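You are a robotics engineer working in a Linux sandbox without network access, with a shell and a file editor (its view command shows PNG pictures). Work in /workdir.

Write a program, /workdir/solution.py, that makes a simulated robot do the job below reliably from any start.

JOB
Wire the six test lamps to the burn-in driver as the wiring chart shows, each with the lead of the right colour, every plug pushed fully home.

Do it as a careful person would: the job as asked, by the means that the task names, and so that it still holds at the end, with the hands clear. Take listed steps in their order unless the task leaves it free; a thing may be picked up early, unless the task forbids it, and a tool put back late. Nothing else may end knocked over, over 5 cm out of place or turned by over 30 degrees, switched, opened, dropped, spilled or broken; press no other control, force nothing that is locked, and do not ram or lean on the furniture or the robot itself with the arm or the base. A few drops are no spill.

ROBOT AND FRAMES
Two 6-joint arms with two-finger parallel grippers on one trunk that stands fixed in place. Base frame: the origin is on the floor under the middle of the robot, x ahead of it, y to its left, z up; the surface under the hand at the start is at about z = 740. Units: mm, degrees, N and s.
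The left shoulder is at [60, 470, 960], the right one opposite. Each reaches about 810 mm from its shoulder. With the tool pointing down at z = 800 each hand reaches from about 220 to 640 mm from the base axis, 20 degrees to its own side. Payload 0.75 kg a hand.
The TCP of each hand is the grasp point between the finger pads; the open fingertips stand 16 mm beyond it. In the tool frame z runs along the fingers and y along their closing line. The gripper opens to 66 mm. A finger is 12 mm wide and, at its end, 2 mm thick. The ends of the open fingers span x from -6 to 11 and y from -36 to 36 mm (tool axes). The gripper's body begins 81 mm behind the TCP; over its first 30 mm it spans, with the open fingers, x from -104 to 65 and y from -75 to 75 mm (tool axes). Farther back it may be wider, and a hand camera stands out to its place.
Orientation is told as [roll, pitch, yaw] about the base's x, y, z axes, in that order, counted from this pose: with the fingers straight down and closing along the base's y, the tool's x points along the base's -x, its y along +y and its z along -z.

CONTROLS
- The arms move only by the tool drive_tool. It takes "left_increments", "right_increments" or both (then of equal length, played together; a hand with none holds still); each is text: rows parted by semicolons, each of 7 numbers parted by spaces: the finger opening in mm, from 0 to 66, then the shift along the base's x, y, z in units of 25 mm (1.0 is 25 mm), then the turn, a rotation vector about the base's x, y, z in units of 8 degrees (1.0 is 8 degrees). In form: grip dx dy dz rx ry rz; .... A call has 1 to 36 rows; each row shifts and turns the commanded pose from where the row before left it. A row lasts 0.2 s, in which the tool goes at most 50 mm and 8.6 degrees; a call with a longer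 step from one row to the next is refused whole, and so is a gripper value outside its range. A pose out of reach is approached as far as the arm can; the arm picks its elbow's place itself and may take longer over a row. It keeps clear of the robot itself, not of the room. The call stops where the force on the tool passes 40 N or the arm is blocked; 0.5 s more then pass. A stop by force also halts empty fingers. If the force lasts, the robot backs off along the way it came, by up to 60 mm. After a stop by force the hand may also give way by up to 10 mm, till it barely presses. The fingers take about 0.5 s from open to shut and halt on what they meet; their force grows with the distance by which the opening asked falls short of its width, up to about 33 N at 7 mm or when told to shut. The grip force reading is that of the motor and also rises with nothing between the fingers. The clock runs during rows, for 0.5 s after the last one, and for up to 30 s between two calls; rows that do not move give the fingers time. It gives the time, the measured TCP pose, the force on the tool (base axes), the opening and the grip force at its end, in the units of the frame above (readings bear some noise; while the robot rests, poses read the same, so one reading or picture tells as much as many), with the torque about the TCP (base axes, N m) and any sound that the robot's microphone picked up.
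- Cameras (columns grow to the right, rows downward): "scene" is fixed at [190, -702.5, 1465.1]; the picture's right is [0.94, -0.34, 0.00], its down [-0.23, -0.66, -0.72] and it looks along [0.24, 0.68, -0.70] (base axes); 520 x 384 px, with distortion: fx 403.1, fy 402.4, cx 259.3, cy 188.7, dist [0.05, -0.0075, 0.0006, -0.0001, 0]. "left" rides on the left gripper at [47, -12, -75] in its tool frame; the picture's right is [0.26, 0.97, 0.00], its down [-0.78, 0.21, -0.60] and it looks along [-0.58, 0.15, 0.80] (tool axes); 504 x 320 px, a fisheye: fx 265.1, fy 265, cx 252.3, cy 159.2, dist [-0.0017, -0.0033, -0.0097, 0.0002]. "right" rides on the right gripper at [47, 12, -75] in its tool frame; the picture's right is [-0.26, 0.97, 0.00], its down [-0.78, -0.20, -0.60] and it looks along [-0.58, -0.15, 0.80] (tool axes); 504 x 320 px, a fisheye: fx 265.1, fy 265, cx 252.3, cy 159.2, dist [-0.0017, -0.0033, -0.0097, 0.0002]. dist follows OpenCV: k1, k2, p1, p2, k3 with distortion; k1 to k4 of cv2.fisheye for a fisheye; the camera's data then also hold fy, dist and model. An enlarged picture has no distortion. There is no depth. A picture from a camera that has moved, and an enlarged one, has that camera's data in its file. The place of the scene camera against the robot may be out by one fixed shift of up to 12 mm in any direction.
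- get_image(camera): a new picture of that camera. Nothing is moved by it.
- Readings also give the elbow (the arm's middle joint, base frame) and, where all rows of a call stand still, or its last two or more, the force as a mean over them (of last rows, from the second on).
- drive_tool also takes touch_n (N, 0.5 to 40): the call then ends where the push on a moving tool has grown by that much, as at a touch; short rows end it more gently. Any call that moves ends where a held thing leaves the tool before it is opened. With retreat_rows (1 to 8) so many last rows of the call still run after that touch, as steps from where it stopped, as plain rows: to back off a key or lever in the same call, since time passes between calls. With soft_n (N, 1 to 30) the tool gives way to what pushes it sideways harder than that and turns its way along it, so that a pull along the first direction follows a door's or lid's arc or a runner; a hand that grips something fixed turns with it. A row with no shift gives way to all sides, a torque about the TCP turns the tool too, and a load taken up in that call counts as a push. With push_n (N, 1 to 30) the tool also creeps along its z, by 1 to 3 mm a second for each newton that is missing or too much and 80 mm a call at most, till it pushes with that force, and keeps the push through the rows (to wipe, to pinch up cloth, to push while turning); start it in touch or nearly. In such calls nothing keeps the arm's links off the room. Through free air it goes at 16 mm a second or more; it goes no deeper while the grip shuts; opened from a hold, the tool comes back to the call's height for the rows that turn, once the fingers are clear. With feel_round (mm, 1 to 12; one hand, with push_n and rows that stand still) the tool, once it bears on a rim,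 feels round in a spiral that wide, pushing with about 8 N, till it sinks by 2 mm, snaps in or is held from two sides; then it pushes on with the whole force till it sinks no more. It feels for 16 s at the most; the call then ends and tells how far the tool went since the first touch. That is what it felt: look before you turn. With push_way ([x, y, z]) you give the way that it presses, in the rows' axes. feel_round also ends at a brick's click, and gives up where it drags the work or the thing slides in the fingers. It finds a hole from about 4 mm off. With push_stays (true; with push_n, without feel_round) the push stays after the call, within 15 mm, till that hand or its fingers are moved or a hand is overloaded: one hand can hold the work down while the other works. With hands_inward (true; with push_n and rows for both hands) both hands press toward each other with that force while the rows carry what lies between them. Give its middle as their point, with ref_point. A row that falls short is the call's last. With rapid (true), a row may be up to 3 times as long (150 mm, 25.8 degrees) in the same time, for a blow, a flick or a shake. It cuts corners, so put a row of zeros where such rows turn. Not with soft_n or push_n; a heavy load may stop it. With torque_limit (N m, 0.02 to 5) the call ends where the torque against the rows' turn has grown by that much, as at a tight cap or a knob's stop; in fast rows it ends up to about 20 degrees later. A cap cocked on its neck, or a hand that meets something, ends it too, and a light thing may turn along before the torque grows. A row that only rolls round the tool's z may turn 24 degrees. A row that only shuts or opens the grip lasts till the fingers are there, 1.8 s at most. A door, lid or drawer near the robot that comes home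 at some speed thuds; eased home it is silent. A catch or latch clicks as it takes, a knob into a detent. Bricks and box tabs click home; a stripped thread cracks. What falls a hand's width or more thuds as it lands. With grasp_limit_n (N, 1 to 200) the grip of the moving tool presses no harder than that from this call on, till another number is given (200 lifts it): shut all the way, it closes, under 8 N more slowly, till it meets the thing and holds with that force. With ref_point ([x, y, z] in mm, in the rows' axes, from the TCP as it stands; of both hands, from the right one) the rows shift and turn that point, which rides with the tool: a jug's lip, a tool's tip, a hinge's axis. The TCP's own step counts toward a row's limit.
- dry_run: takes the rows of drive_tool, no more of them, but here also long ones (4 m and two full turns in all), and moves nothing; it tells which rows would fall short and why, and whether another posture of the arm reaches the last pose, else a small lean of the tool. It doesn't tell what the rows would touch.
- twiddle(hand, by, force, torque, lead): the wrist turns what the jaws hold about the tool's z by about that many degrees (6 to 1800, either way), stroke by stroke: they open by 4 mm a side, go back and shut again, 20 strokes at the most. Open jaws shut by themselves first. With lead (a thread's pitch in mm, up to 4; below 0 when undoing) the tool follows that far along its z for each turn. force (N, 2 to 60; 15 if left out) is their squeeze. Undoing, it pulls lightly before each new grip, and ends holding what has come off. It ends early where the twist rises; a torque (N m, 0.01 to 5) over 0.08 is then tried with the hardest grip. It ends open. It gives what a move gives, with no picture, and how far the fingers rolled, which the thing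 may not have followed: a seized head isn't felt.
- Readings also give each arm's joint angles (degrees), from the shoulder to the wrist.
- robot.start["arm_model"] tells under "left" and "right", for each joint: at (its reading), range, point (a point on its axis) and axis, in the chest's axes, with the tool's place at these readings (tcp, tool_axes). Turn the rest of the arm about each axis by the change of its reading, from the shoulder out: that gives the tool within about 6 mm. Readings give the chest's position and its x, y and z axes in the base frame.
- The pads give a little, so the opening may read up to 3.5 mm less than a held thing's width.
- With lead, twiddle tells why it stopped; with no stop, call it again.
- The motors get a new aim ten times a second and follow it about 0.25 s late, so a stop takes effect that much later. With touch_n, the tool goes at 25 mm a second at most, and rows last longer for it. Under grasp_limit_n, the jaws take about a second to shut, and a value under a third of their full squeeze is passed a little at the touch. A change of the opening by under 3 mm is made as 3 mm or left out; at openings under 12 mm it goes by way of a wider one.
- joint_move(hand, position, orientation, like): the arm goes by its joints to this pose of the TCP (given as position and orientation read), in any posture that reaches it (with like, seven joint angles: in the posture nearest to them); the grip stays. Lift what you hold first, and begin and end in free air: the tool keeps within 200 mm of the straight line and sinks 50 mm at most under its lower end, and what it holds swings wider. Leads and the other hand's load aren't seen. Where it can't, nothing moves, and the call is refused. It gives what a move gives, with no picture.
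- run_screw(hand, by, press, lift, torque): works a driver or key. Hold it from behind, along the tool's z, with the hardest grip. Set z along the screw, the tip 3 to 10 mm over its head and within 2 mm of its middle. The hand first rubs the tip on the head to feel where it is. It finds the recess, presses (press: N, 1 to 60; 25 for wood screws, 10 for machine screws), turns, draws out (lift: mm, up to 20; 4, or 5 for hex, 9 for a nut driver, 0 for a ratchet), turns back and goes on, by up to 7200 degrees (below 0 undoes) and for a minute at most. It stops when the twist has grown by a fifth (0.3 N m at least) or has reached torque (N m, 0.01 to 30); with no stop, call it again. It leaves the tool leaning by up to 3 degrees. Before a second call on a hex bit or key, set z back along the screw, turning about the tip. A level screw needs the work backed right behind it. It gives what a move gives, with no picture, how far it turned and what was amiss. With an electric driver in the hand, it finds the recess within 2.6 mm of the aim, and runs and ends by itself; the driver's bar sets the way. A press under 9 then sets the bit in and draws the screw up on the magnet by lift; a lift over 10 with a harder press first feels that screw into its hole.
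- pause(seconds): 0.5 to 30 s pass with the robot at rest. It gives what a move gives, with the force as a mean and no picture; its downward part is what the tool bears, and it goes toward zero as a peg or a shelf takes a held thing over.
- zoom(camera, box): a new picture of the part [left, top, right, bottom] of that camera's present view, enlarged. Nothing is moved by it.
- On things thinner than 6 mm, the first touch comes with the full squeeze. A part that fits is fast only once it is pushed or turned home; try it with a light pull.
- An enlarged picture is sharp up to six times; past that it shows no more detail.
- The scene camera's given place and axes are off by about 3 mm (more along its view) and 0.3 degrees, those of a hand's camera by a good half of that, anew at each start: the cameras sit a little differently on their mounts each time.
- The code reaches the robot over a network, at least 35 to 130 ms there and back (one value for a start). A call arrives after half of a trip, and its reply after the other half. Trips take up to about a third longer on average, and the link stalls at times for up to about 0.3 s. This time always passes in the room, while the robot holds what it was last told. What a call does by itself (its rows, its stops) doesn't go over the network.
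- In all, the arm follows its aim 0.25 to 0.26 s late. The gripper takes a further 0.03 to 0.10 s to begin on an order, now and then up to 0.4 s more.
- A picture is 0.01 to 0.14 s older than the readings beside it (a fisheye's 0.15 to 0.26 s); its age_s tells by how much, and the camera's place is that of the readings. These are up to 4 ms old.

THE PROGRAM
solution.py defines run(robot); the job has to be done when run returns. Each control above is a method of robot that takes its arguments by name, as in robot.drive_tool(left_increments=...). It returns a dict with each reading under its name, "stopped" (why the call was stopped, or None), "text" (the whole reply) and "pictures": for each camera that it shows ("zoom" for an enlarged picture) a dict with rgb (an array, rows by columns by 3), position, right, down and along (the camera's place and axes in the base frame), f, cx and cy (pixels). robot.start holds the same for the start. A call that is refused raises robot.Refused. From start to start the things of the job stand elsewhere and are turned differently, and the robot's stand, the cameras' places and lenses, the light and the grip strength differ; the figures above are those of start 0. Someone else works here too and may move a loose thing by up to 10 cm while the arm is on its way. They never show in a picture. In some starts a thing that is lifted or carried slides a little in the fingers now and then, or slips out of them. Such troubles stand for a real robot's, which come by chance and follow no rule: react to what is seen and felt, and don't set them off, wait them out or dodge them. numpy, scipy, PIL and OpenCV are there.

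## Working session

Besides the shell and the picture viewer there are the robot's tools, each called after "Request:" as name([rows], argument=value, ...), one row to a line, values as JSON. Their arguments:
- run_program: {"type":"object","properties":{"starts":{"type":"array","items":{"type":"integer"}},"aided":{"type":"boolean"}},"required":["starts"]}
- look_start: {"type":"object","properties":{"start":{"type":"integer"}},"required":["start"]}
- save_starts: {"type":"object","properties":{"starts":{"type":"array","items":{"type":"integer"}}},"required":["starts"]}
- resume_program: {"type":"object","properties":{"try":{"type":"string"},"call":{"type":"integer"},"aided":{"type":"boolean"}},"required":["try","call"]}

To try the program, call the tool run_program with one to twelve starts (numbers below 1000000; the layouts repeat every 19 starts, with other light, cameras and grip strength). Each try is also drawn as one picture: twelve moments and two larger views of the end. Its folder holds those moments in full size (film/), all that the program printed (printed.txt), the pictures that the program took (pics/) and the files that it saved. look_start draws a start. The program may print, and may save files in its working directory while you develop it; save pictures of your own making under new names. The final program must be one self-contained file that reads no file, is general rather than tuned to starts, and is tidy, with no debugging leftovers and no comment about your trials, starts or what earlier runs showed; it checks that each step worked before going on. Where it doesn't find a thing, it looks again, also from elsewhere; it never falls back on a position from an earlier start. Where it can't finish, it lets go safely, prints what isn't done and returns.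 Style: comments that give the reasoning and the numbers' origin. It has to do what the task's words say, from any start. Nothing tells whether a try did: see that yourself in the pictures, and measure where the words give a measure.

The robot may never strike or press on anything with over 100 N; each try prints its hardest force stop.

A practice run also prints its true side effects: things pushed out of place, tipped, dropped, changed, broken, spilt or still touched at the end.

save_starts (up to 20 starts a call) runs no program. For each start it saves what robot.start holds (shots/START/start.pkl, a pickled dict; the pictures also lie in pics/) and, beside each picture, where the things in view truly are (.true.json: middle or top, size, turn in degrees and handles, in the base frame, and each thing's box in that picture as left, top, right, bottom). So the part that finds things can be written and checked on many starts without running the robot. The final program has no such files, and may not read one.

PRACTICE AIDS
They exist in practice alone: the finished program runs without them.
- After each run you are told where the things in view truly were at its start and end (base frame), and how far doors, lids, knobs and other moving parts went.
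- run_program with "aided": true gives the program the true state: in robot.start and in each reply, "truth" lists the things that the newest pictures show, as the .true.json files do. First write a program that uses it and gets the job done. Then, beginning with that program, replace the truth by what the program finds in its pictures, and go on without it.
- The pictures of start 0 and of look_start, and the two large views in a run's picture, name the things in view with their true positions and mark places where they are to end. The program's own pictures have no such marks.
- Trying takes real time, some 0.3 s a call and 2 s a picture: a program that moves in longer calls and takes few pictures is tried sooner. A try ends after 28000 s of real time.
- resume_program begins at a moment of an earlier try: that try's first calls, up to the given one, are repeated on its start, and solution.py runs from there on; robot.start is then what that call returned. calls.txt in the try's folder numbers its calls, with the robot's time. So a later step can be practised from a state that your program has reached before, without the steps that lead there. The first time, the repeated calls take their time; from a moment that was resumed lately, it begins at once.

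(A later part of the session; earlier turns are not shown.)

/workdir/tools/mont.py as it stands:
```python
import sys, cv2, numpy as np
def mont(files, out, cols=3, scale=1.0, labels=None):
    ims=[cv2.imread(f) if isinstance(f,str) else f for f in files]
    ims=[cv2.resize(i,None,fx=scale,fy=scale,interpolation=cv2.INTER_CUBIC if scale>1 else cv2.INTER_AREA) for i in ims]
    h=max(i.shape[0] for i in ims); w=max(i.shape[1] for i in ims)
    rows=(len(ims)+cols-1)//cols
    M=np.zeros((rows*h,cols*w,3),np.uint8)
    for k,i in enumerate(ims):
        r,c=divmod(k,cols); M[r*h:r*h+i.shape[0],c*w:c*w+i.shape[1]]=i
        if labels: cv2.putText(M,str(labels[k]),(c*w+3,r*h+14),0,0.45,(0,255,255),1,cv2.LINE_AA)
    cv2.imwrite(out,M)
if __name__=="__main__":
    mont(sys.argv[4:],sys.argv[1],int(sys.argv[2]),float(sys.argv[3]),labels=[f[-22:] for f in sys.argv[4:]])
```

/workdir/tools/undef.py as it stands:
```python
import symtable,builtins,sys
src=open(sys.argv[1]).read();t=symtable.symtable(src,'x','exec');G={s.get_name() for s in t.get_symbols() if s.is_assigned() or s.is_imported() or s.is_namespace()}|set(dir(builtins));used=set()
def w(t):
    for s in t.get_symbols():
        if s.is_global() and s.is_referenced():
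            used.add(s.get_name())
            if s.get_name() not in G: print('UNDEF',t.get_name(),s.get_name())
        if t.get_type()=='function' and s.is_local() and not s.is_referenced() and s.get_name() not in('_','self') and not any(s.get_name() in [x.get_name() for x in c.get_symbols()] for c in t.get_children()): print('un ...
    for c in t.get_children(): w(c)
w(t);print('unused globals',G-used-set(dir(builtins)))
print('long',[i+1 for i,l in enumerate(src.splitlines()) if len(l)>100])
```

Request:
run_program(starts=[0,2,5,6,7,8,9,10,11,12], aided=true)

```text
start 0: the program ran to its end; ended at 1043 s after 745 calls; force stops 5, the hardest at 40 N; side effects: none; picture: runs/025_start0/film.png
truly, at the start (base frame, mm): red lead middle [332.0, 166.0, 745.0]; red plug middle [446.0, 146.0, 747.0], turned -117.0 degrees; red plug middle [445.0, 91.0, 747.0], turned -116.0 degrees; yellow lead middle [291.0, 231.0, 744.0]; yellow plug middle [430.0, 257.0, 747.0], turned -90.0 degrees; yellow plug middle [395.0, 195.0, 747.0], turned -84.0 degrees; blue lead middle [348.0, 21.0, 743.0]; blue plug middle [473.0, 45.0, 747.0], turned -93.0 degrees; blue plug middle [470.0, -15.0, 747.0], turned -93.0 degrees; white lead middle [271.0, -367.0, 743.0]; white plug middle [387.0, -314.0, 747.0], turned -79.0 degrees; white plug middle [398.0, -373.0, 747.0], turned -79.0 degrees; green lead middle [358.0, -130.0, 743.0]; green plug middle [483.0, -102.0, 747.0], turned -91.0 degrees; green plug middle [480.0, -163.0, 747.0], turned -92.0 degrees; black lead middle [276.0, -220.0, 760.0]
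truly, at the end (base frame, mm): red lead middle [402.0, 130.0, 760.0]; red plug middle [517.0, 220.0, 785.0], turned -90.0 degrees; red plug middle [516.0, 50.0, 785.0], turned -90.0 degrees; yellow lead middle [397.0, 72.0, 767.0]; yellow plug middle [517.0, 140.0, 785.0], turned -90.0 degrees; blue lead middle [430.0, 135.0, 768.0]; blue plug middle [517.0, 300.0, 785.0], turned -90.0 degrees; white lead middle [414.0, -204.0, 765.0]; white plug middle [517.0, -320.0, 785.0], turned -90.0 degrees; green lead middle [421.0, -240.0, 765.0]; green plug middle [516.0, -399.0, 785.0], turned -92.0 degrees; black lead middle [417.0, -164.0, 766.0]; black plug middle [517.0, -240.0, 785.0], turned 90.0 degrees; red filter middle [410.0, 661.0, 746.0], turned -90.0 degrees; spot reflector middle [505.0, 661.0, 757.0], turned -90.0 degrees; blue filter middle [410.0, 743.0, 746.0], turned -90.0 degrees
#191 the right arm stopped: stopped in row 12 (right hand): the force on the tool passed its limit at 40 N (the rea
#195 the right arm stopped: stopped in row 4 (right hand): the force on the tool passed its limit at 40 N (the read
#279 the plug does not lie in the fingers as it should
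#285 the fingers closed to 0.0 mm, which is no plug
#298 the right arm stopped: stopped in row 5 (right hand): the held thing left the tool; the commanded pose is now 
#337 the right arm stopped: stopped in row 4 (right hand): the force on the tool passed its limit at 40 N (the read
#341 the right arm stopped: stopped in row 5 (right hand): the force on the tool passed its limit at 40 N (the read
#342 the right arm stopped: stopped in row 4 (right hand): the force on the tool passed its limit at 40 N (the read
#386 no loose blue plug was found for socket 3
#644 no loose blue plug was found for socket 3
#684 no loose blue plug was found for socket 3
#746 Not done: no plug is home in 3.
#746 t 1042.7 real 1525 heard [] snaps 11

start 2: the program ran to its end; ended at 726 s after 510 calls; force stops 1, the hardest at 40 N; side effects: none; picture: runs/025_start2/film.png
truly, at the start (base frame, mm): red lead middle [345.0, 186.0, 743.0]; red plug middle [469.0, 157.0, 747.0], turned -117.0 degrees; red plug middle [442.0, 104.0, 747.0], turned -117.0 degrees; yellow lead middle [356.0, 289.0, 743.0]; yellow plug middle [480.0, 318.0, 747.0], turned -90.0 degrees; yellow plug middle [479.0, 258.0, 747.0], turned -90.0 degrees; blue lead middle [315.0, 59.0, 743.0]; blue plug middle [442.0, 48.0, 747.0], turned -109.0 degrees; blue plug middle [423.0, -9.0, 747.0], turned -109.0 degrees; white lead middle [313.0, -301.0, 743.0]; white plug middle [440.0, -308.0, 747.0], turned -107.0 degrees; white plug middle [423.0, -365.0, 747.0], turned -107.0 degrees; green lead middle [279.0, -95.0, 743.0]; green plug middle [404.0, -71.0, 747.0], turned -93.0 degrees; green plug middle [401.0, -131.0, 747.0], turned -93.0 degrees; black lead middle [277.0, -217.0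, 743.0]
truly, at the end (base frame, mm): red lead middle [402.0, 131.0, 759.0]; red plug middle [517.0, 220.0, 785.0], turned -90.0 degrees; red plug middle [517.0, 50.0, 784.0], turned -92.0 degrees; yellow lead middle [398.0, 75.0, 764.0]; yellow plug middle [517.0, 140.0, 785.0], turned -90.0 degrees; yellow plug middle [516.0, 10.0, 785.0], turned -91.0 degrees; blue lead middle [428.0, 142.0, 770.0]; blue plug middle [516.0, 299.0, 785.0], turned -87.0 degrees; blue plug middle [516.0, -29.0, 785.0], turned -93.0 degrees; white lead middle [413.0, -203.0, 766.0]; white plug middle [516.0, -70.0, 785.0], turned -88.0 degrees; white plug middle [517.0, -320.0, 785.0], turned -89.0 degrees; green lead middle [422.0, -241.0, 768.0]; green plug middle [517.0, -110.0, 785.0], turned -89.0 degrees; green plug middle [517.0, -400.0, 785.0], turned -91.0 degrees; black lead middle [397.0, -185.0, 763.0]
#313 the left arm stopped: stopped in row 11 (left hand): the force on the tool passed its limit at 40 N (the readi
#511 All twelve plugs are home.
#511 t 726.1 real 1140 heard [] snaps 12

start 5: the program ran to its end; ended at 965 s after 707 calls; force stops 4, the hardest at 40 N; side effects: none; picture: runs/025_start5/film.png
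truly, at the start (base frame, mm): red lead middle [279.0, 146.0, 744.0]; red plug middle [401.0, 121.0, 747.0], turned -113.0 degrees; red plug middle [384.0, 75.0, 747.0], turned -112.0 degrees; yellow lead middle [324.0, 199.0, 744.0]; yellow plug middle [442.0, 247.0, 747.0], turned -81.0 degrees; yellow plug middle [449.0, 189.0, 747.0], turned -84.0 degrees; blue lead middle [308.0, -42.0, 744.0]; blue plug middle [421.0, 16.0, 747.0], turned -71.0 degrees; blue plug middle [434.0, -36.0, 747.0], turned -77.0 degrees; white lead middle [310.0, -356.0, 743.0]; white plug middle [437.0, -356.0, 747.0], turned -104.0 degrees; white plug middle [423.0, -414.0, 747.0], turned -104.0 degrees; green lead middle [293.0, -118.0, 744.0]; green plug middle [415.0, -106.0, 747.0], turned -98.0 degrees; green plug middle [416.0, -162.0, 747.0], turned -101.0 degrees; black lead middle [323.0, -250.0, 743.0]
truly, at the end (base frame, mm): red lead middle [437.0, 71.0, 772.0]; red plug middle [516.0, 49.0, 784.0], turned -88.0 degrees; red plug middle [516.0, 219.0, 785.0], turned -86.0 degrees; yellow lead middle [400.0, 78.0, 758.0]; yellow plug middle [517.0, 140.0, 785.0], turned -90.0 degrees; yellow plug middle [516.0, 10.0, 784.0], turned -92.0 degrees; blue lead middle [422.0, 137.0, 755.0]; blue plug middle [516.0, 299.0, 785.0], turned -87.0 degrees; blue plug middle [484.0, 63.0, 748.0], turned -33.0 degrees; white lead middle [410.0, -194.0, 768.0]; white plug middle [517.0, -71.0, 785.0], turned -90.0 degrees; white plug middle [516.0, -320.0, 785.0], turned -91.0 degrees; green lead middle [387.0, -244.0, 754.0]; green plug middle [403.0, -89.0, 750.0], turned -57.0 degrees; green plug middle [516.0, -399.0, 785.0], turned -93.0 degrees; black lead middle [396.0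, -192.0, 763.0]
#260 the red cable offers no free stretch
#382 the right arm stopped: stopped in row 2 (right hand): the held thing left the tool; the commanded pose is now 
#423 the green cable offers no free stretch
#427 the green plug is no longer where it was seen
#434 the green cable offers no free stretch
#438 the green cable offers no free stretch
#442 the green plug is no longer where it was seen
#584 the green cable offers no free stretch
#602 the right arm stopped: stopped in row 3 (right hand): the force on the tool passed its limit at 40 N (the read
#613 the right arm stopped: stopped in row 5 (right hand): the held thing left the tool; the commanded pose is now 
#616 the right arm stopped: stopped in row 4 (right hand): the force on the tool passed its limit at 40 N (the read
#617 the right arm stopped: stopped in row 4 (right hand): the force on the tool passed its limit at 40 N (the read
#625 the right arm stopped: stopped in row 9 (right hand): the force on the tool passed its limit at 40 N (the read
#642 the plug does not lie in the fingers as it should
#653 the right arm stopped: stopped in row 12 (right hand): the held thing left the tool; the commanded pose is now
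#696 the plug did not go home in socket 3
#707 the robot refused a call: dev time limit
#708 Not done: no plug is home in 3, 5.
#708 t 965.2 real 1643 heard ['pop'] snaps 11

start 6: the program ran to its end; ended at 945 s after 700 calls; force stops 2, the hardest at 40 N; side effects: none; picture: runs/025_start6/film.png
truly, at the start (base frame, mm): red lead middle [327.0, 85.0, 745.0]; red plug middle [413.0, 176.0, 747.0], turned -58.0 degrees; red plug middle [449.0, 125.0, 747.0], turned -57.0 degrees; yellow lead middle [355.0, 255.0, 743.0]; yellow plug middle [478.0, 284.0, 747.0], turned -90.0 degrees; yellow plug middle [478.0, 224.0, 747.0], turned -91.0 degrees; blue lead middle [342.0, 101.0, 744.0]; blue plug middle [465.0, 55.0, 747.0], turned -124.0 degrees; blue plug middle [422.0, 6.0, 747.0], turned -122.0 degrees; white lead middle [356.0, -393.0, 743.0]; white plug middle [477.0, -353.0, 747.0], turned -85.0 degrees; white plug middle [481.0, -413.0, 747.0], turned -85.0 degrees; green lead middle [296.0, -81.0, 743.0]; green plug middle [423.0, -71.0, 747.0], turned -99.0 degrees; green plug middle [413.0, -131.0, 747.0], turned -99.0 degrees; black lead middle [361.0, -191.0, 743.0]
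truly, at the end (base frame, mm): red lead middle [464.0, 70.0, 780.0]; red plug middle [516.0, 50.0, 784.0], turned -94.0 degrees; red plug middle [516.0, 219.0, 785.0], turned -88.0 degrees; yellow lead middle [397.0, 73.0, 766.0]; yellow plug middle [516.0, 140.0, 784.0], turned -92.0 degrees; yellow plug middle [517.0, 10.0, 785.0], turned -90.0 degrees; blue lead middle [461.0, 120.0, 772.0]; blue plug middle [516.0, 299.0, 785.0], turned -88.0 degrees; white lead middle [411.0, -195.0, 768.0]; white plug middle [517.0, -320.0, 785.0], turned -90.0 degrees; green lead middle [421.0, -253.0, 765.0]; green plug middle [517.0, -400.0, 785.0], turned -90.0 degrees; black lead middle [396.0, -199.0, 763.0]; black plug middle [517.0, -240.0, 785.0], turned -84.0 degrees; spot reflector middle [505.0, 743.0, 757.0], turned -90.0 degrees
#240 the right arm stopped: stopped in row 2 (right hand): the held thing left the tool; the commanded pose is now 
#241 the right arm stopped: stopped in row 1 (right hand): the held thing left the tool; the commanded pose is now 
#251 the right arm stopped: stopped in row 3 (right hand): the held thing left the tool; the commanded pose is now 
#318 the fingers do not get down beside the blue plug
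#498 the plug did not go home in socket 2
#502 the left arm stopped: stopped in row 4 (left hand): the force on the tool passed its limit at 40 N (the readin
#503 the left arm stopped: stopped in row 4 (left hand): the force on the tool passed its limit at 40 N (the readin
#558 the left arm stopped: stopped in row 2 (left hand): the held thing left the tool; the commanded pose is now th
#701 All twelve plugs are home.
#701 t 945.3 real 1663 heard [] snaps 12

start 7: the program ran to its end; ended at 665 s after 512 calls; force stops 0; side effects: none; picture: runs/025_start7/film.png
truly, at the start (base frame, mm): red lead middle [344.0, 168.0, 743.0]; red plug middle [470.0, 183.0, 747.0], turned -97.0 degrees; red plug middle [463.0, 123.0, 747.0], turned -97.0 degrees; yellow lead middle [305.0, 279.0, 743.0]; yellow plug middle [431.0, 292.0, 747.0], turned -98.0 degrees; yellow plug middle [422.0, 232.0, 747.0], turned -98.0 degrees; blue lead middle [295.0, 5.0, 743.0]; blue plug middle [409.0, 63.0, 747.0], turned -77.0 degrees; blue plug middle [422.0, 4.0, 747.0], turned -77.0 degrees; white lead middle [313.0, -367.0, 743.0]; white plug middle [435.0, -331.0, 747.0], turned -87.0 degrees; white plug middle [438.0, -391.0, 747.0], turned -87.0 degrees; green lead middle [317.0, -109.0, 743.0]; green plug middle [438.0, -71.0, 747.0], turned -86.0 degrees; green plug middle [442.0, -131.0, 747.0], turned -86.0 degrees; black lead middle [288.0, -273.0, 743.0]
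truly, at the end (base frame, mm): red lead middle [402.0, 131.0, 758.0]; red plug middle [517.0, 220.0, 785.0], turned -90.0 degrees; red plug middle [516.0, 51.0, 784.0], turned -93.0 degrees; yellow lead middle [397.0, 71.0, 766.0]; yellow plug middle [517.0, 140.0, 785.0], turned -90.0 degrees; yellow plug middle [517.0, 10.0, 785.0], turned -91.0 degrees; blue lead middle [432.0, 135.0, 766.0]; blue plug middle [517.0, 300.0, 785.0], turned -90.0 degrees; blue plug middle [517.0, -30.0, 785.0], turned -91.0 degrees; white lead middle [414.0, -203.0, 766.0]; white plug middle [517.0, -70.0, 785.0], turned -89.0 degrees; white plug middle [517.0, -320.0, 785.0], turned -90.0 degrees; green lead middle [422.0, -244.0, 765.0]; green plug middle [517.0, -110.0, 785.0], turned -89.0 degrees; green plug middle [517.0, -400.0, 785.0], turned -91.0 degrees; black lead middle [397.0, -187.0, 760.0]
#411 the right arm stopped: stopped in row 3 (right hand): the held thing left the tool; the commanded pose is now 
#412 the right arm stopped: stopped in row 1 (right hand): the held thing left the tool; the commanded pose is now 
#426 the right arm stopped: stopped in row 3 (right hand): the held thing left the tool; the commanded pose is now 
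#513 All twelve plugs are home.
#513 t 665.1 real 1045 heard [] snaps 12

start 8: the program ran to its end; ended at 719 s after 541 calls; force stops 1, the hardest at 40 N; side effects: none; picture: runs/025_start8/film.png
truly, at the start (base frame, mm): red lead middle [355.0, 113.0, 743.0]; red plug middle [468.0, 171.0, 747.0], turned -77.0 degrees; red plug middle [482.0, 112.0, 747.0], turned -77.0 degrees; yellow lead middle [305.0, 279.0, 743.0]; yellow plug middle [432.0, 274.0, 747.0], turned -106.0 degrees; yellow plug middle [415.0, 216.0, 747.0], turned -106.0 degrees; blue lead middle [287.0, -7.0, 743.0]; blue plug middle [406.0, 39.0, 747.0], turned -82.0 degrees; blue plug middle [414.0, -21.0, 747.0], turned -82.0 degrees; white lead middle [358.0, -348.0, 743.0]; white plug middle [485.0, -338.0, 747.0], turned -99.0 degrees; white plug middle [475.0, -397.0, 747.0], turned -99.0 degrees; green lead middle [298.0, -145.0, 743.0]; green plug middle [403.0, -73.0, 747.0], turned -69.0 degrees; green plug middle [425.0, -129.0, 747.0], turned -69.0 degrees; black lead middle [345.0, -252.0, 743.0]
truly, at the end (base frame, mm): red lead middle [402.0, 130.0, 757.0]; red plug middle [516.0, 220.0, 784.0], turned -90.0 degrees; red plug middle [517.0, 50.0, 785.0], turned -90.0 degrees; yellow lead middle [397.0, 74.0, 767.0]; yellow plug middle [517.0, 140.0, 785.0], turned -91.0 degrees; yellow plug middle [516.0, 10.0, 785.0], turned -94.0 degrees; blue lead middle [432.0, 135.0, 766.0]; blue plug middle [517.0, 300.0, 785.0], turned -90.0 degrees; blue plug middle [517.0, -30.0, 785.0], turned -90.0 degrees; white lead middle [418.0, -205.0, 776.0]; white plug middle [517.0, -70.0, 785.0], turned -88.0 degrees; white plug middle [516.0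, -320.0, 784.0], turned -91.0 degrees; green lead middle [418.0, -256.0, 789.0]; green plug middle [517.0, -110.0, 785.0], turned -90.0 degrees; green plug middle [517.0, -400.0, 785.0], turned -91.0 degrees; black lead middle [411.0, -225.0, 772.0]
#251 the right arm stopped: stopped in row 10 (right hand): the force on the tool passed its limit at 40 N (the rea
#542 All twelve plugs are home.
#542 t 719.0 real 1175 heard [] snaps 12

start 9: the program ran to its end; ended at 782 s after 590 calls; force stops 2, the hardest at 40 N; side effects: none; picture: runs/025_start9/film.png
truly, at the start (base frame, mm): red lead middle [300.0, 114.0, 743.0]; red plug middle [434.0, 137.0, 747.0], turned -89.0 degrees; red plug middle [411.0, 67.0, 747.0], turned -94.0 degrees; yellow lead middle [360.0, 340.0, 743.0]; yellow plug middle [484.0, 316.0, 747.0], turned -115.0 degrees; yellow plug middle [459.0, 261.0, 747.0], turned -115.0 degrees; blue lead middle [315.0, 34.0, 743.0]; blue plug middle [441.0, 33.0, 747.0], turned -101.0 degrees; blue plug middle [430.0, -24.0, 747.0], turned -107.0 degrees; white lead middle [322.0, -406.0, 743.0]; white plug middle [440.0, -359.0, 747.0], turned -82.0 degrees; white plug middle [449.0, -418.0, 747.0], turned -82.0 degrees; green lead middle [364.0, -132.0, 743.0]; green plug middle [486.0, -97.0, 747.0], turned -87.0 degrees; green plug middle [488.0, -155.0, 747.0], turned -91.0 degrees; black lead middle [350.0, -169.0, 745.0]
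truly, at the end (base frame, mm): red lead middle [402.0, 129.0, 760.0]; red plug middle [517.0, 220.0, 785.0], turned -90.0 degrees; red plug middle [517.0, 50.0, 785.0], turned -91.0 degrees; yellow lead middle [397.0, 74.0, 768.0]; yellow plug middle [517.0, 140.0, 785.0], turned -90.0 degrees; yellow plug middle [517.0, 10.0, 785.0], turned -92.0 degrees; blue lead middle [429.0, 141.0, 768.0]; blue plug middle [516.0, 299.0, 785.0], turned -86.0 degrees; blue plug middle [516.0, -29.0, 785.0], turned -92.0 degrees; white lead middle [411.0, -194.0, 765.0]; white plug middle [517.0, -70.0, 785.0], turned -89.0 degrees; white plug middle [517.0, -320.0, 785.0], turned -90.0 degrees; green lead middle [419.0, -253.0, 764.0]; green plug middle [517.0, -400.0, 785.0], turned -91.0 degrees; black lead middle [406.0, -185.0, 763.0]; black plug middle [517.0, -150.0, 785.0], turned 91.0 degrees
#242 the right arm stopped: stopped in row 2 (right hand): the held thing left the tool; the commanded pose is now 
#436 the left arm stopped: stopped in row 10 (left hand): the force on the tool passed its limit at 40 N (the readi
#447 the fingers closed to 0.0 mm, which is no plug
#458 the left arm stopped: stopped in row 12 (left hand): the force on the tool passed its limit at 40 N (the readi
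#591 All twelve plugs are home.
#591 t 782.0 real 1261 heard [] snaps 12

start 10: the program ran to its end; ended at 764 s after 580 calls; force stops 0; side effects: none; picture: runs/025_start10/film.png
truly, at the start (base frame, mm): red lead middle [350.0, 87.0, 743.0]; red plug middle [444.0, 173.0, 747.0], turned -61.0 degrees; red plug middle [472.0, 120.0, 747.0], turned -62.0 degrees; yellow lead middle [340.0, 342.0, 743.0]; yellow plug middle [465.0, 323.0, 747.0], turned -112.0 degrees; yellow plug middle [443.0, 267.0, 747.0], turned -112.0 degrees; blue lead middle [317.0, 7.0, 744.0]; blue plug middle [437.0, 48.0, 747.0], turned -82.0 degrees; blue plug middle [442.0, -2.0, 747.0], turned -83.0 degrees; white lead middle [302.0, -368.0, 743.0]; white plug middle [409.0, -298.0, 747.0], turned -70.0 degrees; white plug middle [429.0, -355.0, 747.0], turned -70.0 degrees; green lead middle [321.0, -113.0, 743.0]; green plug middle [437.0, -62.0, 747.0], turned -80.0 degrees; green plug middle [448.0, -122.0, 747.0], turned -80.0 degrees; black lead middle [372.0, -249.0, 743.0]
truly, at the end (base frame, mm): red lead middle [402.0, 134.0, 758.0]; red plug middle [517.0, 220.0, 785.0], turned -90.0 degrees; red plug middle [517.0, 50.0, 785.0], turned -91.0 degrees; yellow lead middle [397.0, 71.0, 766.0]; yellow plug middle [517.0, 140.0, 785.0], turned -91.0 degrees; yellow plug middle [517.0, 10.0, 785.0], turned -91.0 degrees; blue lead middle [432.0, 135.0, 767.0]; blue plug middle [517.0, 300.0, 785.0], turned -90.0 degrees; blue plug middle [517.0, -30.0, 785.0], turned -90.0 degrees; white lead middle [412.0, -194.0, 766.0]; white plug middle [517.0, -70.0, 785.0], turned -90.0 degrees; white plug middle [517.0, -320.0, 785.0], turned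 -90.0 degrees; green lead middle [471.0, -230.0, 797.0]; green plug middle [516.0, -111.0, 784.0], turned -87.0 degrees; green plug middle [517.0, -400.0, 785.0], turned -90.0 degrees; black lead middle [400.0, -171.0, 764.0]
#354 the left arm stopped: stopped in row 1 (left hand): the held thing left the tool; the commanded pose is now th
#355 the left arm stopped: stopped in row 1 (left hand): the held thing left the tool; the commanded pose is now th
#356 the left arm stopped: stopped in row 1 (left hand): the held thing left the tool; the commanded pose is now th
#460 the plug has slid too far in the fingers
#472 the right arm stopped: stopped in row 3 (right hand): the held thing left the tool; the commanded pose is now 
#473 the right arm stopped: stopped in row 1 (right hand): the held thing left the tool; the commanded pose is now 
#474 the right arm stopped: stopped in row 1 (right hand): the held thing left the tool; the commanded pose is now 
#513 the right arm stopped: stopped in row 2 (right hand): the held thing left the tool; the commanded pose is now 
#523 the right arm stopped: stopped in row 2 (right hand): the held thing left the tool; the commanded pose is now 
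#581 All twelve plugs are home.
#581 t 764.3 real 1213 heard [] snaps 12

start 11: the program ran to its end; ended at 739 s after 522 calls; force stops 0; side effects: none; picture: runs/025_start11/film.png
truly, at the start (base frame, mm): red lead middle [298.0, 105.0, 743.0]; red plug middle [420.0, 138.0, 747.0], turned -88.0 degrees; red plug middle [422.0, 78.0, 747.0], turned -88.0 degrees; yellow lead middle [337.0, 252.0, 743.0]; yellow plug middle [444.0, 319.0, 747.0], turned -71.0 degrees; yellow plug middle [463.0, 263.0, 747.0], turned -71.0 degrees; blue lead middle [336.0, -41.0, 743.0]; blue plug middle [451.0, 13.0, 747.0], turned -79.0 degrees; blue plug middle [463.0, -46.0, 747.0], turned -79.0 degrees; white lead middle [339.0, -314.0, 743.0]; white plug middle [464.0, -291.0, 747.0], turned -93.0 degrees; white plug middle [460.0, -351.0, 747.0], turned -93.0 degrees; green lead middle [346.0, -122.0, 743.0]; green plug middle [468.0, -99.0, 747.0], turned -88.0 degrees; green plug middle [470.0, -159.0, 747.0], turned -88.0 degrees; black lead middle [271.0, -182.0, 743.0]
truly, at the end (base frame, mm): red lead middle [401.0, 130.0, 760.0]; red plug middle [517.0, 220.0, 785.0], turned -90.0 degrees; yellow lead middle [397.0, 73.0, 767.0]; yellow plug middle [517.0, 140.0, 785.0], turned -90.0 degrees; blue lead middle [433.0, 135.0, 766.0]; blue plug middle [517.0, 300.0, 785.0], turned -90.0 degrees; white lead middle [414.0, -204.0, 767.0]; white plug middle [517.0, -320.0, 785.0], turned -90.0 degrees; green lead middle [422.0, -241.0, 767.0]; green plug middle [517.0, -110.0, 785.0], turned -89.0 degrees; green plug middle [517.0, -400.0, 785.0], turned -90.0 degrees; black lead middle [397.0, -186.0, 763.0]; black plug middle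 [517.0, -150.0, 785.0], turned -90.0 degrees; spot reflector middle [505.0, 661.0, 757.0], turned -90.0 degrees; spot reflector middle [505.0, 743.0, 757.0], turned -90.0 degrees
#523 All twelve plugs are home.
#523 t 738.6 real 1137 heard [] snaps 12

start 12: the program ran to its end; ended at 934 s after 672 calls; force stops 3, the hardest at 40 N; side effects: none; picture: runs/025_start12/film.png
truly, at the start (base frame, mm): red lead middle [288.0, 88.0, 744.0]; red plug middle [387.0, 165.0, 747.0], turned -66.0 degrees; red plug middle [415.0, 113.0, 747.0], turned -68.0 degrees; yellow lead middle [328.0, 260.0, 743.0]; yellow plug middle [447.0, 304.0, 747.0], turned -83.0 degrees; yellow plug middle [454.0, 244.0, 747.0], turned -83.0 degrees; blue lead middle [297.0, 23.0, 744.0]; blue plug middle [423.0, 41.0, 747.0], turned -93.0 degrees; blue plug middle [417.0, -19.0, 747.0], turned -96.0 degrees; white lead middle [289.0, -335.0, 744.0]; white plug middle [408.0, -337.0, 747.0], turned -107.0 degrees; white plug middle [410.0, -389.0, 747.0], turned -103.0 degrees; green lead middle [347.0, -89.0, 743.0]; green plug middle [472.0, -67.0, 747.0], turned -94.0 degrees; green plug middle [468.0, -127.0, 747.0], turned -94.0 degrees; black lead middle [321.0, -264.0, 744.0]
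truly, at the end (base frame, mm): red lead middle [401.0, 131.0, 762.0]; red plug middle [517.0, 220.0, 785.0], turned -90.0 degrees; yellow lead middle [397.0, 73.0, 768.0]; yellow plug middle [517.0, 140.0, 785.0], turned -91.0 degrees; blue lead middle [432.0, 134.0, 763.0]; blue plug middle [517.0, 300.0, 784.0], turned -90.0 degrees; white lead middle [411.0, -197.0, 763.0]; white plug middle [517.0, -70.0, 785.0], turned -89.0 degrees; white plug middle [516.0, -320.0, 785.0], turned -91.0 degrees; green lead middle [397.0, -273.0, 759.0]; green plug middle [346.0, -89.0, 750.0], turned 35.0 degrees; green plug middle [517.0, -400.0, 785.0], turned -91.0 degrees; black lead middle [397.0, -187.0, 759.0]; black plug middle [516.0, -150.0, 785.0], turned -90.0 degrees; black plug middle [517.0, -240.0, 785.0], turned -90.0 degrees; red filter middle [410.0, 661.0, 746.0], turned -90.0 degrees
#133 the right arm stopped: stopped in row 4 (right hand): the force on the tool passed its limit at 40 N (the read
#136 the fingers closed to 0.0 mm, which is no plug
#205 the pin did not find socket 5
#248 the right arm stopped: stopped in row 4 (right hand): the force on the tool passed its limit at 40 N (the read
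#369 the left arm stopped: stopped in row 1 (left hand): the force on the tool passed its limit at 40 N (the readin
#623 the plug does not lie in the fingers as it should
#667 the plug does not lie in the fingers as it should
#670 the robot refused a call: dev time limit
#671 the right arm stopped: out of reach
#672 the right arm stopped: out of reach
#673 the right arm stopped: out of reach
#673 Not done: no plug is home in 5.
#673 t 934.4 real 1550 heard [] snaps 11
```

```bash
cd /workdir; sed -i "s/ and s.get_name() not in('_','self')/ and 0 and s.get_name() not in('_','self')/" tools/undef.py; cat > tools/tr.sh <<'E'
#!/bin/bash
for r in "$@"; do echo "== $r"; grep -v '^left\|^ right' runs/$r/trace.txt | sed -E 's/<< chart[^>]*>>//; s/<< the (left|right) arm stopped: stopped in row ([0-9]+) \([a-z ]*\): the (force|held)[^>#]*(#[0-9]+)>>/<\3\4r\2>/g; s/<< the ([^>]{0,28})[^>#]*(#[0-9]+)>>/<\1\2>/g; s/ b\([^)]*\)//g; s/ F0:[-0-9.]*//g; s/ I([A-F1-6]):([0-9.]*)\(([-0-9.]*),[-0-9.]*\)/ I\1:\3/g; s/ d\([-0-9.]*,[-0-9.]*,([-0-9.]*)\)/ d\1/g' | cut -c1-220; done
E
chmod +x tools/tr.sh; tools/tr.sh 025_start0 025_start5 025_start12
```

```text
== 025_start0
  red (444,96,-24) (445,151,-28) yel (395,199,6) (425,256,0) blu (471,-9,0) (473,50,0) gre (485,-97,0) (483,-157,-2) whi (403,-370,12) (392,-310,12) bla (396,-266,-18) (400,-215,0) 
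#88 t117 green 5 r (485,-97,0) c0.3 p30 s0 cl0 cr0.3 o1.7 d-0.5 h0.58(-1.6,0.5,0.0)0 F7:6.2 F17:2.8 F20:-0.8! F26:-0.8 I5:2.3 [gre517] 
#122 t163 green F r (483,-159,0) c0.1 p15 s0 cl0 cr0.3 o0.1 d-0.3 h0.77(0.3,0.5,0.0)0 F7:7.7 F17:3.1 F20:0.0! F26:-0.2 IF:-1.6 [gre517] 
#151 t202 black 6 r (403,-232,12) c0.4 p15 s0 cl2 cr0.0 o0.4 d-0.5 h0.70(-0.6,0.6,-0.0)0 F7:5.8 F17:-0.3! F20:-0.9 I6:0.5 
#182 t241 black D r (401,-280,-84) c0.0 p20 s0 cl165 cr0.0 DRAW n17 c2.4 (399.5,-244.1) (-84.3,70.7) pinch 1.0 3.3 <force#191r12> 
#193 t259 <force#195r4> 
#194 t261 black D r (362,-251,-112) c0.0 p20 s0 cl131 cr0.0 DRAW n9 c7.7 (382.8,-202.2) (-72.8,61.1) pinch 3.5 5.7 
#205 t280 black D r (284,-191,-110) c0.0 p20 s0 cl1 cr0.0 o-0.5 d-1.2 h0.61(-1.9,0.6,-0.0)0 F7:9.4 h0.59(-0.2,-0.1,-0.0)0 F7:7.9 F17:3.5 F20:-0.6! F26:-0.7 ID:-0.2 
#241 t336 blue 3 r (472,-7,0) c1.4 p35 s15 cl0 cr0.2 o0.1 d-0.3 h0.61(-1.8,0.5,0.0)0 F7:7.2 F17:5.1 h0.45(-0.6,0.1,0.0)0 F7:10.8 h0.47(-0.0,0.1,-0.0)0 F7:7.6 F17:6.0 h0.29(-1.0,0.4,-2.5)-11 <plug does not lie in the fin#
#281 t391 <fingers closed to 0.0 mm, wh#285> 
#287 t399 blue 3 r (474,-9,22) c1.1 p35 s0 cl0 cr0.2 DRAW n36 c1.1 (433.8,-25.1) (-32.9,-12.0) pinch 2.4 2.1 <held#298r5> 
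#300 t417 blue 3 r (442,-23,24) c0.8 p25 s0 cl0 cr0.1 o-0.9 d-0.8 h0.64(-1.8,0.8,-0.0)0 F7:7.6 F17:5.6 h0.47(-1.2,0.3,-1.4)-6 F7:8.0 F17:7.3 h0.57(0.3,-0.4,-0.0)0 F7:7.8 F17:4.5 <force#337r4> 
#336 t468 <force#341r5> <force#342r4> 
#344 t479 << no loose blue plug was found for socket 3 #386>> 
#385 t538 white E r (403,-369,12) c0.6 p10 s0 cl0 cr0.1 o0.4 d0.4 h0.79(0.6,0.1,1.4)6 F7:6.8 F17:0.6! F20:0.9 IE:-0.4 [whi517] 
#415 t576 white 4 r (422,-265,28) c0.9 p10 s0 cl0 cr0.1 o-0.3 d-0.3 h0.63(-0.1,0.5,-0.0)0 F7:5.5 F17:0.8 F20:-0.4! F26:-0.9 I4:0.8 [whi517] 
#444 t615 blue A l (468,44,14) c0.9 p25 s-15 cl0 cr0.2 o1.0 d2.0 h0.76(-0.1,1.0,0.0)0 F7:5.1 F17:1.5 F20:-1.0! F26:-1.5 IA:0.3 [blu517] 
#480 t667 red 1 l (440,90,-24) c0.5 p20 s0 cl0 cr0.1 o1.1 d0.7 h0.82(0.1,0.6,0.0)0 F7:4.8 F17:-0.4! F20:-0.4 I1:2.8 [red517] 
#507 t704 red B l (473,145,-24) c0.1 p20 s0 cl0 cr0.2 o-0.2 d0.9 h0.90(-0.6,0.8,-0.0)0 F7:4.9 F17:-1.1! F20:-1.2 IB:0.4 [red517] 
#534 t740 yellow 2 l (436,177,8) c0.8 p25 s0 cl2 cr0.3 o0.0 d1.1 h0.84(-0.3,0.5,0.0)0 F7:5.5 F17:0.8 F20:-0.3! F26:-0.4 I2:-0.5 [yel516] 
#563 t781 yellow C l (427,256,42) c0.1 p25 s0 cl116 cr0.2 DRAW n36 c0.9 (400.5,232.0) (-38.3,-32.1) pinch 2.9 3.9 
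#574 t797 yellow C l (387,223,42) c0.1 p25 s0 cl0 cr0.1 o-1.0 d1.8 h0.80(-0.1,0.8,1.4)6 F7:4.6 F17:1.5 F20:-0.9! F26:-1.6 IC:0.7 [yel517] 
#603 t839 << no loose blue plug was found for socket 3 #644>> 
#643 t898 << no loose blue plug was found for socket 3 #684>> IA:0.9 [blu517] IB:0.2 [red517] IC:0.2 [yel517] I1:0.9 [red517] F20:-0.3 F26:-0.3 F32:-0.7 F38:-0.9 F38:-0.9 I1:-0.3 [red516] I2:-0.7 [yel516] I4:0.9 [whi517]
== 025_start5
  red (392,128,-18) yel (431,255,12) blu (414,23,20) (427,-27,14) gre (410,-98,-6) (412,-154,-10) whi (437,-348,-12) bla (444,-208,4) (446,-269,0) 
#82 t107 blue 3 r (427,-26,16) c0.8 p30 s0 cl0 cr0.0 o1.2 d1.2 h0.64(4.2,0.5,-0.0)0 F7:6.9 F17:3.6 F20:-1.1! F26:-1.1 I3:0.8 [blu517] 
#112 t153 blue A l (474,51,2) c0.7 p25 s-15 cl0 cr0.2 o0.6 d1.7 h0.78(-1.9,1.0,-0.0)0 F7:6.0 F17:1.0 F20:-1.2! F26:-1.5 IA:0.7 [blu517] 
#142 t197 red 1 l (386,87,-24) c0.5 p20 s0 cl125 cr0.0 DRAW n36 c1.3 (308.7,118.4) (-32.9,-12.0) pinch 1.0 3.5 
#153 t212 yellow 2 l (447,201,10) c0.7 p25 s0 cl2 cr0.1 o0.1 d0.6 h0.84(-0.7,0.7,0.0)0 F7:5.3 F17:0.5! F20:0.1 I2:-1.5 [yel516] 
#184 t253 yellow C l (444,266,36) c0.0 p25 s0 cl187 cr0.3 DRAW n36 c0.8 (415.9,243.7) (-61.3,-51.4) pinch 0.8 3.5 
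#195 t269 yellow C l (408,257,48) c0.0 p25 s0 cl0 cr0.1 o0.8 d1.0 h0.80(-0.0,1.3,1.4)6 F7:5.0 F17:-1.7! F20:-1.0 IC:0.6 [yel517] 
#222 t306 red 1 l (390,45,-44) c0.5 p20 s0 cl236 cr0.1 <red cable offers no free str#260> 
#259 t354 red 1 l (389,44,-44) c0.5 p20 s0 cl233 cr0.1 o-0.1 d3.2 h0.83(-2.5,0.8,0.0)0 F7:6.8 F17:2.3 F20:-0.5! F26:-0.8 I1:0.3 [red517] 
#325 t445 red B l (374,30,-6) c0.1 p25 s0 cl108 cr0.0 DRAW n36 c2.7 (315.5,40.1) (-38.3,-32.1) pinch 0.9 2.4 
#340 t464 red B l (347,-51,-48) c0.2 p25 s0 cl2 cr0.0 o0.4 d0.4 h0.83(-0.1,1.1,0.0)0 F7:5.6 F17:-0.3! F20:-1.4 IB:-0.7 [red517] 
#371 t504 green 5 r (434,-43,-82) c3.8 p10 s30 cl0 cr0.4 DRAW n19 c2.3 (428.1,-5.2) (-47.0,17.1) <held#382r2> 
#384 t524 green F r (384,-74,-76) c0.9 p15 s15 cl0 cr0.0 o-1.6 d-0.9 h0.70(-0.8,0.1,0.0)0 F7:9.7 h0.65(-0.6,0.3,-0.0)0 F7:7.1 F17:0.5! F20:-0.8 IF:-0.2 [gre517] 
#418 t572 green 5 r (487,-26,-26) c1.7 p35 s30 cl136 cr54.9 <green cable offers no free s#423> 
#422 t577 green 5 r (484,-26,-30) c1.9 p35 s30 cl62 cr54.9 <green plug is no longer wher#427> 
#429 t585 green 5 r (485,-26,-30) c2.0 p30 s30 cl64 cr54.9 <green cable offers no free s#434> 
#433 t590 green 5 r (486,-25,-30) c2.1 p30 s30 cl65 cr54.9 <green cable offers no free s#438> 
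#437 t593 green 5 r (485,-26,-30) c2.0 p30 s30 cl62 cr54.9 <green plug is no longer wher#442> 
#441 t598 black 6 r (438,-209,0) c0.2 p20 s0 cl98 cr0.1 DRAW n34 c0.6 (408.3,-209.6) (-26.8,22.5) pinch 0.1 2.2 
#456 t617 black 6 r (420,-182,4) c0.2 p20 s0 cl0 cr0.0 o-0.0 d0.9 h0.64(-1.1,1.0,0.0)0 F7:6.0 F17:0.0! F20:-1.3 I6:0.7 
#483 t651 black D r (447,-271,-16) c0.0 p20 s0 cl90 cr0.1 DRAW n34 c0.5 (413.6,-260.8) (-26.8,22.5) pinch 0.4 2.2 
#494 t666 black D r (424,-253,-24) c0.0 p20 s0 cl0 cr0.0 o1.0 d-0.2 h0.69(-0.6,0.5,-0.0)0 F7:6.1 F17:0.2! F20:-1.4 ID:-0.1 
#521 t701 white 4 r (436,-348,-12) c0.7 p25 s-15 cl0 cr0.2 o0.1 d0.5 h0.74(1.1,0.6,0.0)0 F7:6.9 F17:1.2! F20:-0.2 I4:-0.9 [whi516] 
#552 t742 white E r (423,-403,-72) c0.0 p20 s0 cl0 cr0.2 o0.5 d0.7 h0.79(-0.8,0.4,0.0)0 F7:6.7 F17:-0.1! F20:-1.1 IE:-1.1 [whi516] 
#579 t781 green 5 r (486,-25,-26) c2.1 p35 s15 cl154 cr54.9 <green cable offers no free s#584> 
#583 t785 green 5 r (487,-25,-26) c2.1 p35 s15 cl153 cr54.9 DRAW n24 c1.9 (434.2,-44.7) (-103.4,-37.6) pinch 5.4 2.4 
#594 t803 green 5 r (490,-26,-24) c1.9 p35 s15 cl158 cr54.9 o-0.0 <force#602r3> 
#604 t823 green 5 r (489,-22,-20) c2.0 p30 s15 cl49 cr54.9 DRAW n9 c10.0 (441.9,-10.0) (-103.4,-37.6) pinch 7.0 4.3 <held#613r5> <force#616r4> 
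#615 t839 <force#617r4> 
#616 t841 green 5 r (482,-32,-26) c1.8 p30 s15 cl118 cr37.2 DRAW n10 c9.0 (441.1,-20.9) (-110.0,-0.0) pinch 2.3 6.2 <force#625r9> 
#627 t856 green 5 r (466,-14,2) c0.8 p30 s15 cl251 cr18.9 o-4.8 d-0.7 h0.30(11.2,0.9,-0.0)0 <plug does not lie in the fin#642> 
#644 t878 green 5 r (474,-24,14) c0.6 p35 s0 cl135 cr54.9 DRAW n12 c7.3 (417.9,-27.3) (-84.3,-70.7) pinch 5.4 4.1 <held#653r12> IF:-0.8 [gre516] IE:-0.2 [whi516] ID:0.8 I6:1.5 I4:-2.7 [whi515] F20:-1.1 F26:-1.4 F32:-1.8 
#706 t963 <robot refused a call: dev ti#707> << Not done: no plug is home in 3, 5. #708>> << t 965.2 real 1643 heard ['pop'] snaps 11 #708>> 
== 025_start12
  red (412,122,26) (383,174,26) yel (451,234,6) blu (421,51,0) (416,-8,-4) gre (474,-55,0) (471,-115,-2) whi (419,-379,-12) (416,-327,-16) bla (446,-269,6) (455,-213,8) 
#82 t104 green F r (471,-115,-2) c0.2 p20 s0 cl0 cr0.1 o1.8 d-1.1 h0.77(-0.1,0.6,-0.0)0 F7:6.5 F17:1.0! F20:0.1 IF:-1.1 [gre517] 
#112 t146 green 5 r (475,-58,60) c0.6 p25 s-15 cl0 cr0.2 o-0.2 d-0.8 h0.62(-0.3,0.8,0.0)0 F7:7.5 F17:4.8 <force#133r4> 
#132 t175 <fingers closed to 0.0 mm, wh#136> 
#138 t182 green 5 r (516,-122,46) c1.1 p25 s-30 cl0 cr2.1 DRAW n36 c1.2 (471.1,-166.6) (-75.2,27.4) pinch 2.0 3.5 
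#149 t198 green 5 r (443,-105,58) c0.3 p20 s0 cl0 cr0.1 o-4.8 d-1.1 h0.69(-0.4,0.9,-0.0)0 F7:10.1 h0.69(-0.1,-0.4,0.0)0 F7:10.1 h0.68(-0.2,0.2,0.0)0 F7:8.0 F17:5.5 h0.49(-0.5,-0.1,-2.5)-11 F7:12.1 h0.52(0.2,0.0,-0.0)0 F7
#207 t277 green 5 r (440,-103,58) c0.4 p15 s0 cl0 cr0.0 DRAW n19 c0.5 (421.2,-132.9) (-26.8,22.5) pinch 0.5 3.5 
#218 t293 green 5 r (411,-82,68) c0.4 p25 s0 cl0 cr0.0 o-0.5 d0.1 h0.55(-0.5,1.0,0.0)0 F7:7.6 F17:5.7 h0.58(-0.2,-0.5,0.0)0 F7:7.2 F17:5.3 <force#248r4> 
#250 t342 blue 3 r (417,-7,-4) c1.2 p35 s15 cl0 cr0.0 o-5.1 d-0.9 h0.57(-1.7,0.6,-0.0)0 F7:10.4 h0.62(-0.0,-0.2,-0.0)0 F7:10.5 h0.64(0.3,0.0,-0.0)0 F7:5.8 F17:1.4! F20:-0.8 I3:0.3 [blu517] 
#291 t397 blue A l (440,46,-2) c0.3 p20 s0 cl0 cr0.1 o0.3 d0.9 h0.87(-0.0,0.6,-0.0)0 F7:5.8 F17:-1.2! F20:-0.3 IA:-0.7 [blu517] 
#319 t436 red 1 l (421,115,38) c0.6 p25 s0 cl0 cr0.0 o0.3 d1.1 h0.77(0.9,0.8,0.0)0 F7:5.1 F17:-0.2 F20:-0.1! F26:-0.4 I1:-0.7 [red517] 
#348 t475 yellow 2 l (452,235,6) c1.0 p25 s0 cl55 cr0.2 DRAW n32 c1.3 (415.8,231.6) (-61.1,-22.2) pinch 2.9 4.8 
#361 t492 red B l (381,156,38) c0.0 p20 s0 cl75 cr0.0 DRAW n36 c0.8 (347.0,129.7) (-38.3,32.1) <force#369r1> 
#371 t505 red B l (380,156,36) c0.0 p20 s0 cl71 cr0.0 DRAW n36 c0.9 (345.3,129.9) (-38.3,32.1) pinch 3.5 5.1 
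#382 t521 red B l (343,190,58) c0.0 p20 s0 cl90 cr0.0 o-0.2 d1.6 h0.82(-1.0,0.8,1.4)6 F7:6.0 F17:1.0 F20:-0.1! F26:-0.3 IB:-0.7 [red517] 
#411 t562 yellow 2 l (396,211,0) c1.1 p25 s0 cl63 cr0.1 DRAW n36 c1.2 (360.6,211.5) (-35.0,-0.0) pinch 3.3 4.8 
#422 t576 yellow 2 l (372,203,-10) c1.1 p25 s15 cl41 cr0.0 o-0.4 d1.8 h0.75(0.5,0.7,1.4)6 F7:4.4 F17:-1.9! F20:-1.1 I2:0.1 [yel517] 
#449 t611 yellow C l (442,287,54) c0.1 p25 s0 cl0 cr0.8 o-1.2 d1.0 h0.89(-0.4,0.5,-0.0)0 F7:6.0 F17:0.8 F20:0.4! F26:-0.4 IC:-0.0 [yel517] 
#478 t652 black 6 r (455,-213,8) c0.3 p20 s0 cl0 cr0.1 o0.8 d1.1 h0.71(-1.5,0.6,-0.0)0 F7:6.2 F17:0.9! F20:-0.4 I6:1.1 
#510 t693 black D r (451,-271,16) c0.3 p15 s0 cl0 cr0.1 o-1.0 d-0.5 h0.68(-0.9,0.7,0.0)0 F7:6.7 F17:0.9! F20:-0.3 ID:-0.2 
#537 t727 white 4 r (468,-298,-42) c0.4 p25 s0 cl0 cr0.1 o1.6 d0.3 h0.78(-0.3,0.5,-0.0)0 F7:6.1 F17:-0.2! F20:-0.2 I4:0.5 [whi517] 
#568 t767 white E r (420,-379,-48) c0.0 p20 s0 cl0 cr0.1 o0.7 d0.6 h0.81(-0.6,0.4,0.0)0 F7:6.1 F17:1.1! F20:-0.2 IE:-1.5 [whi516] 
#595 t805 green 5 r (415,-55,78) c0.4 p30 s0 cl0 cr0.1 DRAW n19 c0.8 (409.4,-94.7) (-47.0,-17.1) pinch 1.3 3.5 
#608 t824 green 5 r (370,-73,104) c0.3 p30 s0 cl0 cr0.0 o-0.3 d0.8 h0.32(0.3,0.4,-1.4)-6 <plug does not lie in the fin#623> 
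#625 t856 green 5 r (370,-70,110) c0.4 p35 s0 cl0 cr0.0 DRAW n26 c0.5 (387.0,-113.8) (-26.8,-22.5) pinch 0.6 3.2 
#636 t875 green 5 r (349,-89,116) c0.4 p35 s0 cl0 cr0.0 o2.1 d1.1 h0.41(0.4,0.5,-1.4)-6 F7:7.0 F17:5.0 h0.56(0.3,-0.1,-1.4)-6 F7:7.2 F17:5.2 h0.21(-27.8,1.0,-2.5)-11 <plug does not lie in the fin#667> 
#669 t928 <robot refused a call: dev ti#670> <right arm stopped: out of re#671> <right arm stopped: out of re#672> <right arm stopped: out of re#673> << Not done: no plug is home in 5. #673>> << t 934.4 real 1550 heard [
```

```bash
cd /workdir && ls runs/025_start*/draw_*.jpg | wc -l; python3 tools/mont.py tmp/m.png 3 0.9 runs/025_start0/draw_*.jpg
```

```text
64
```

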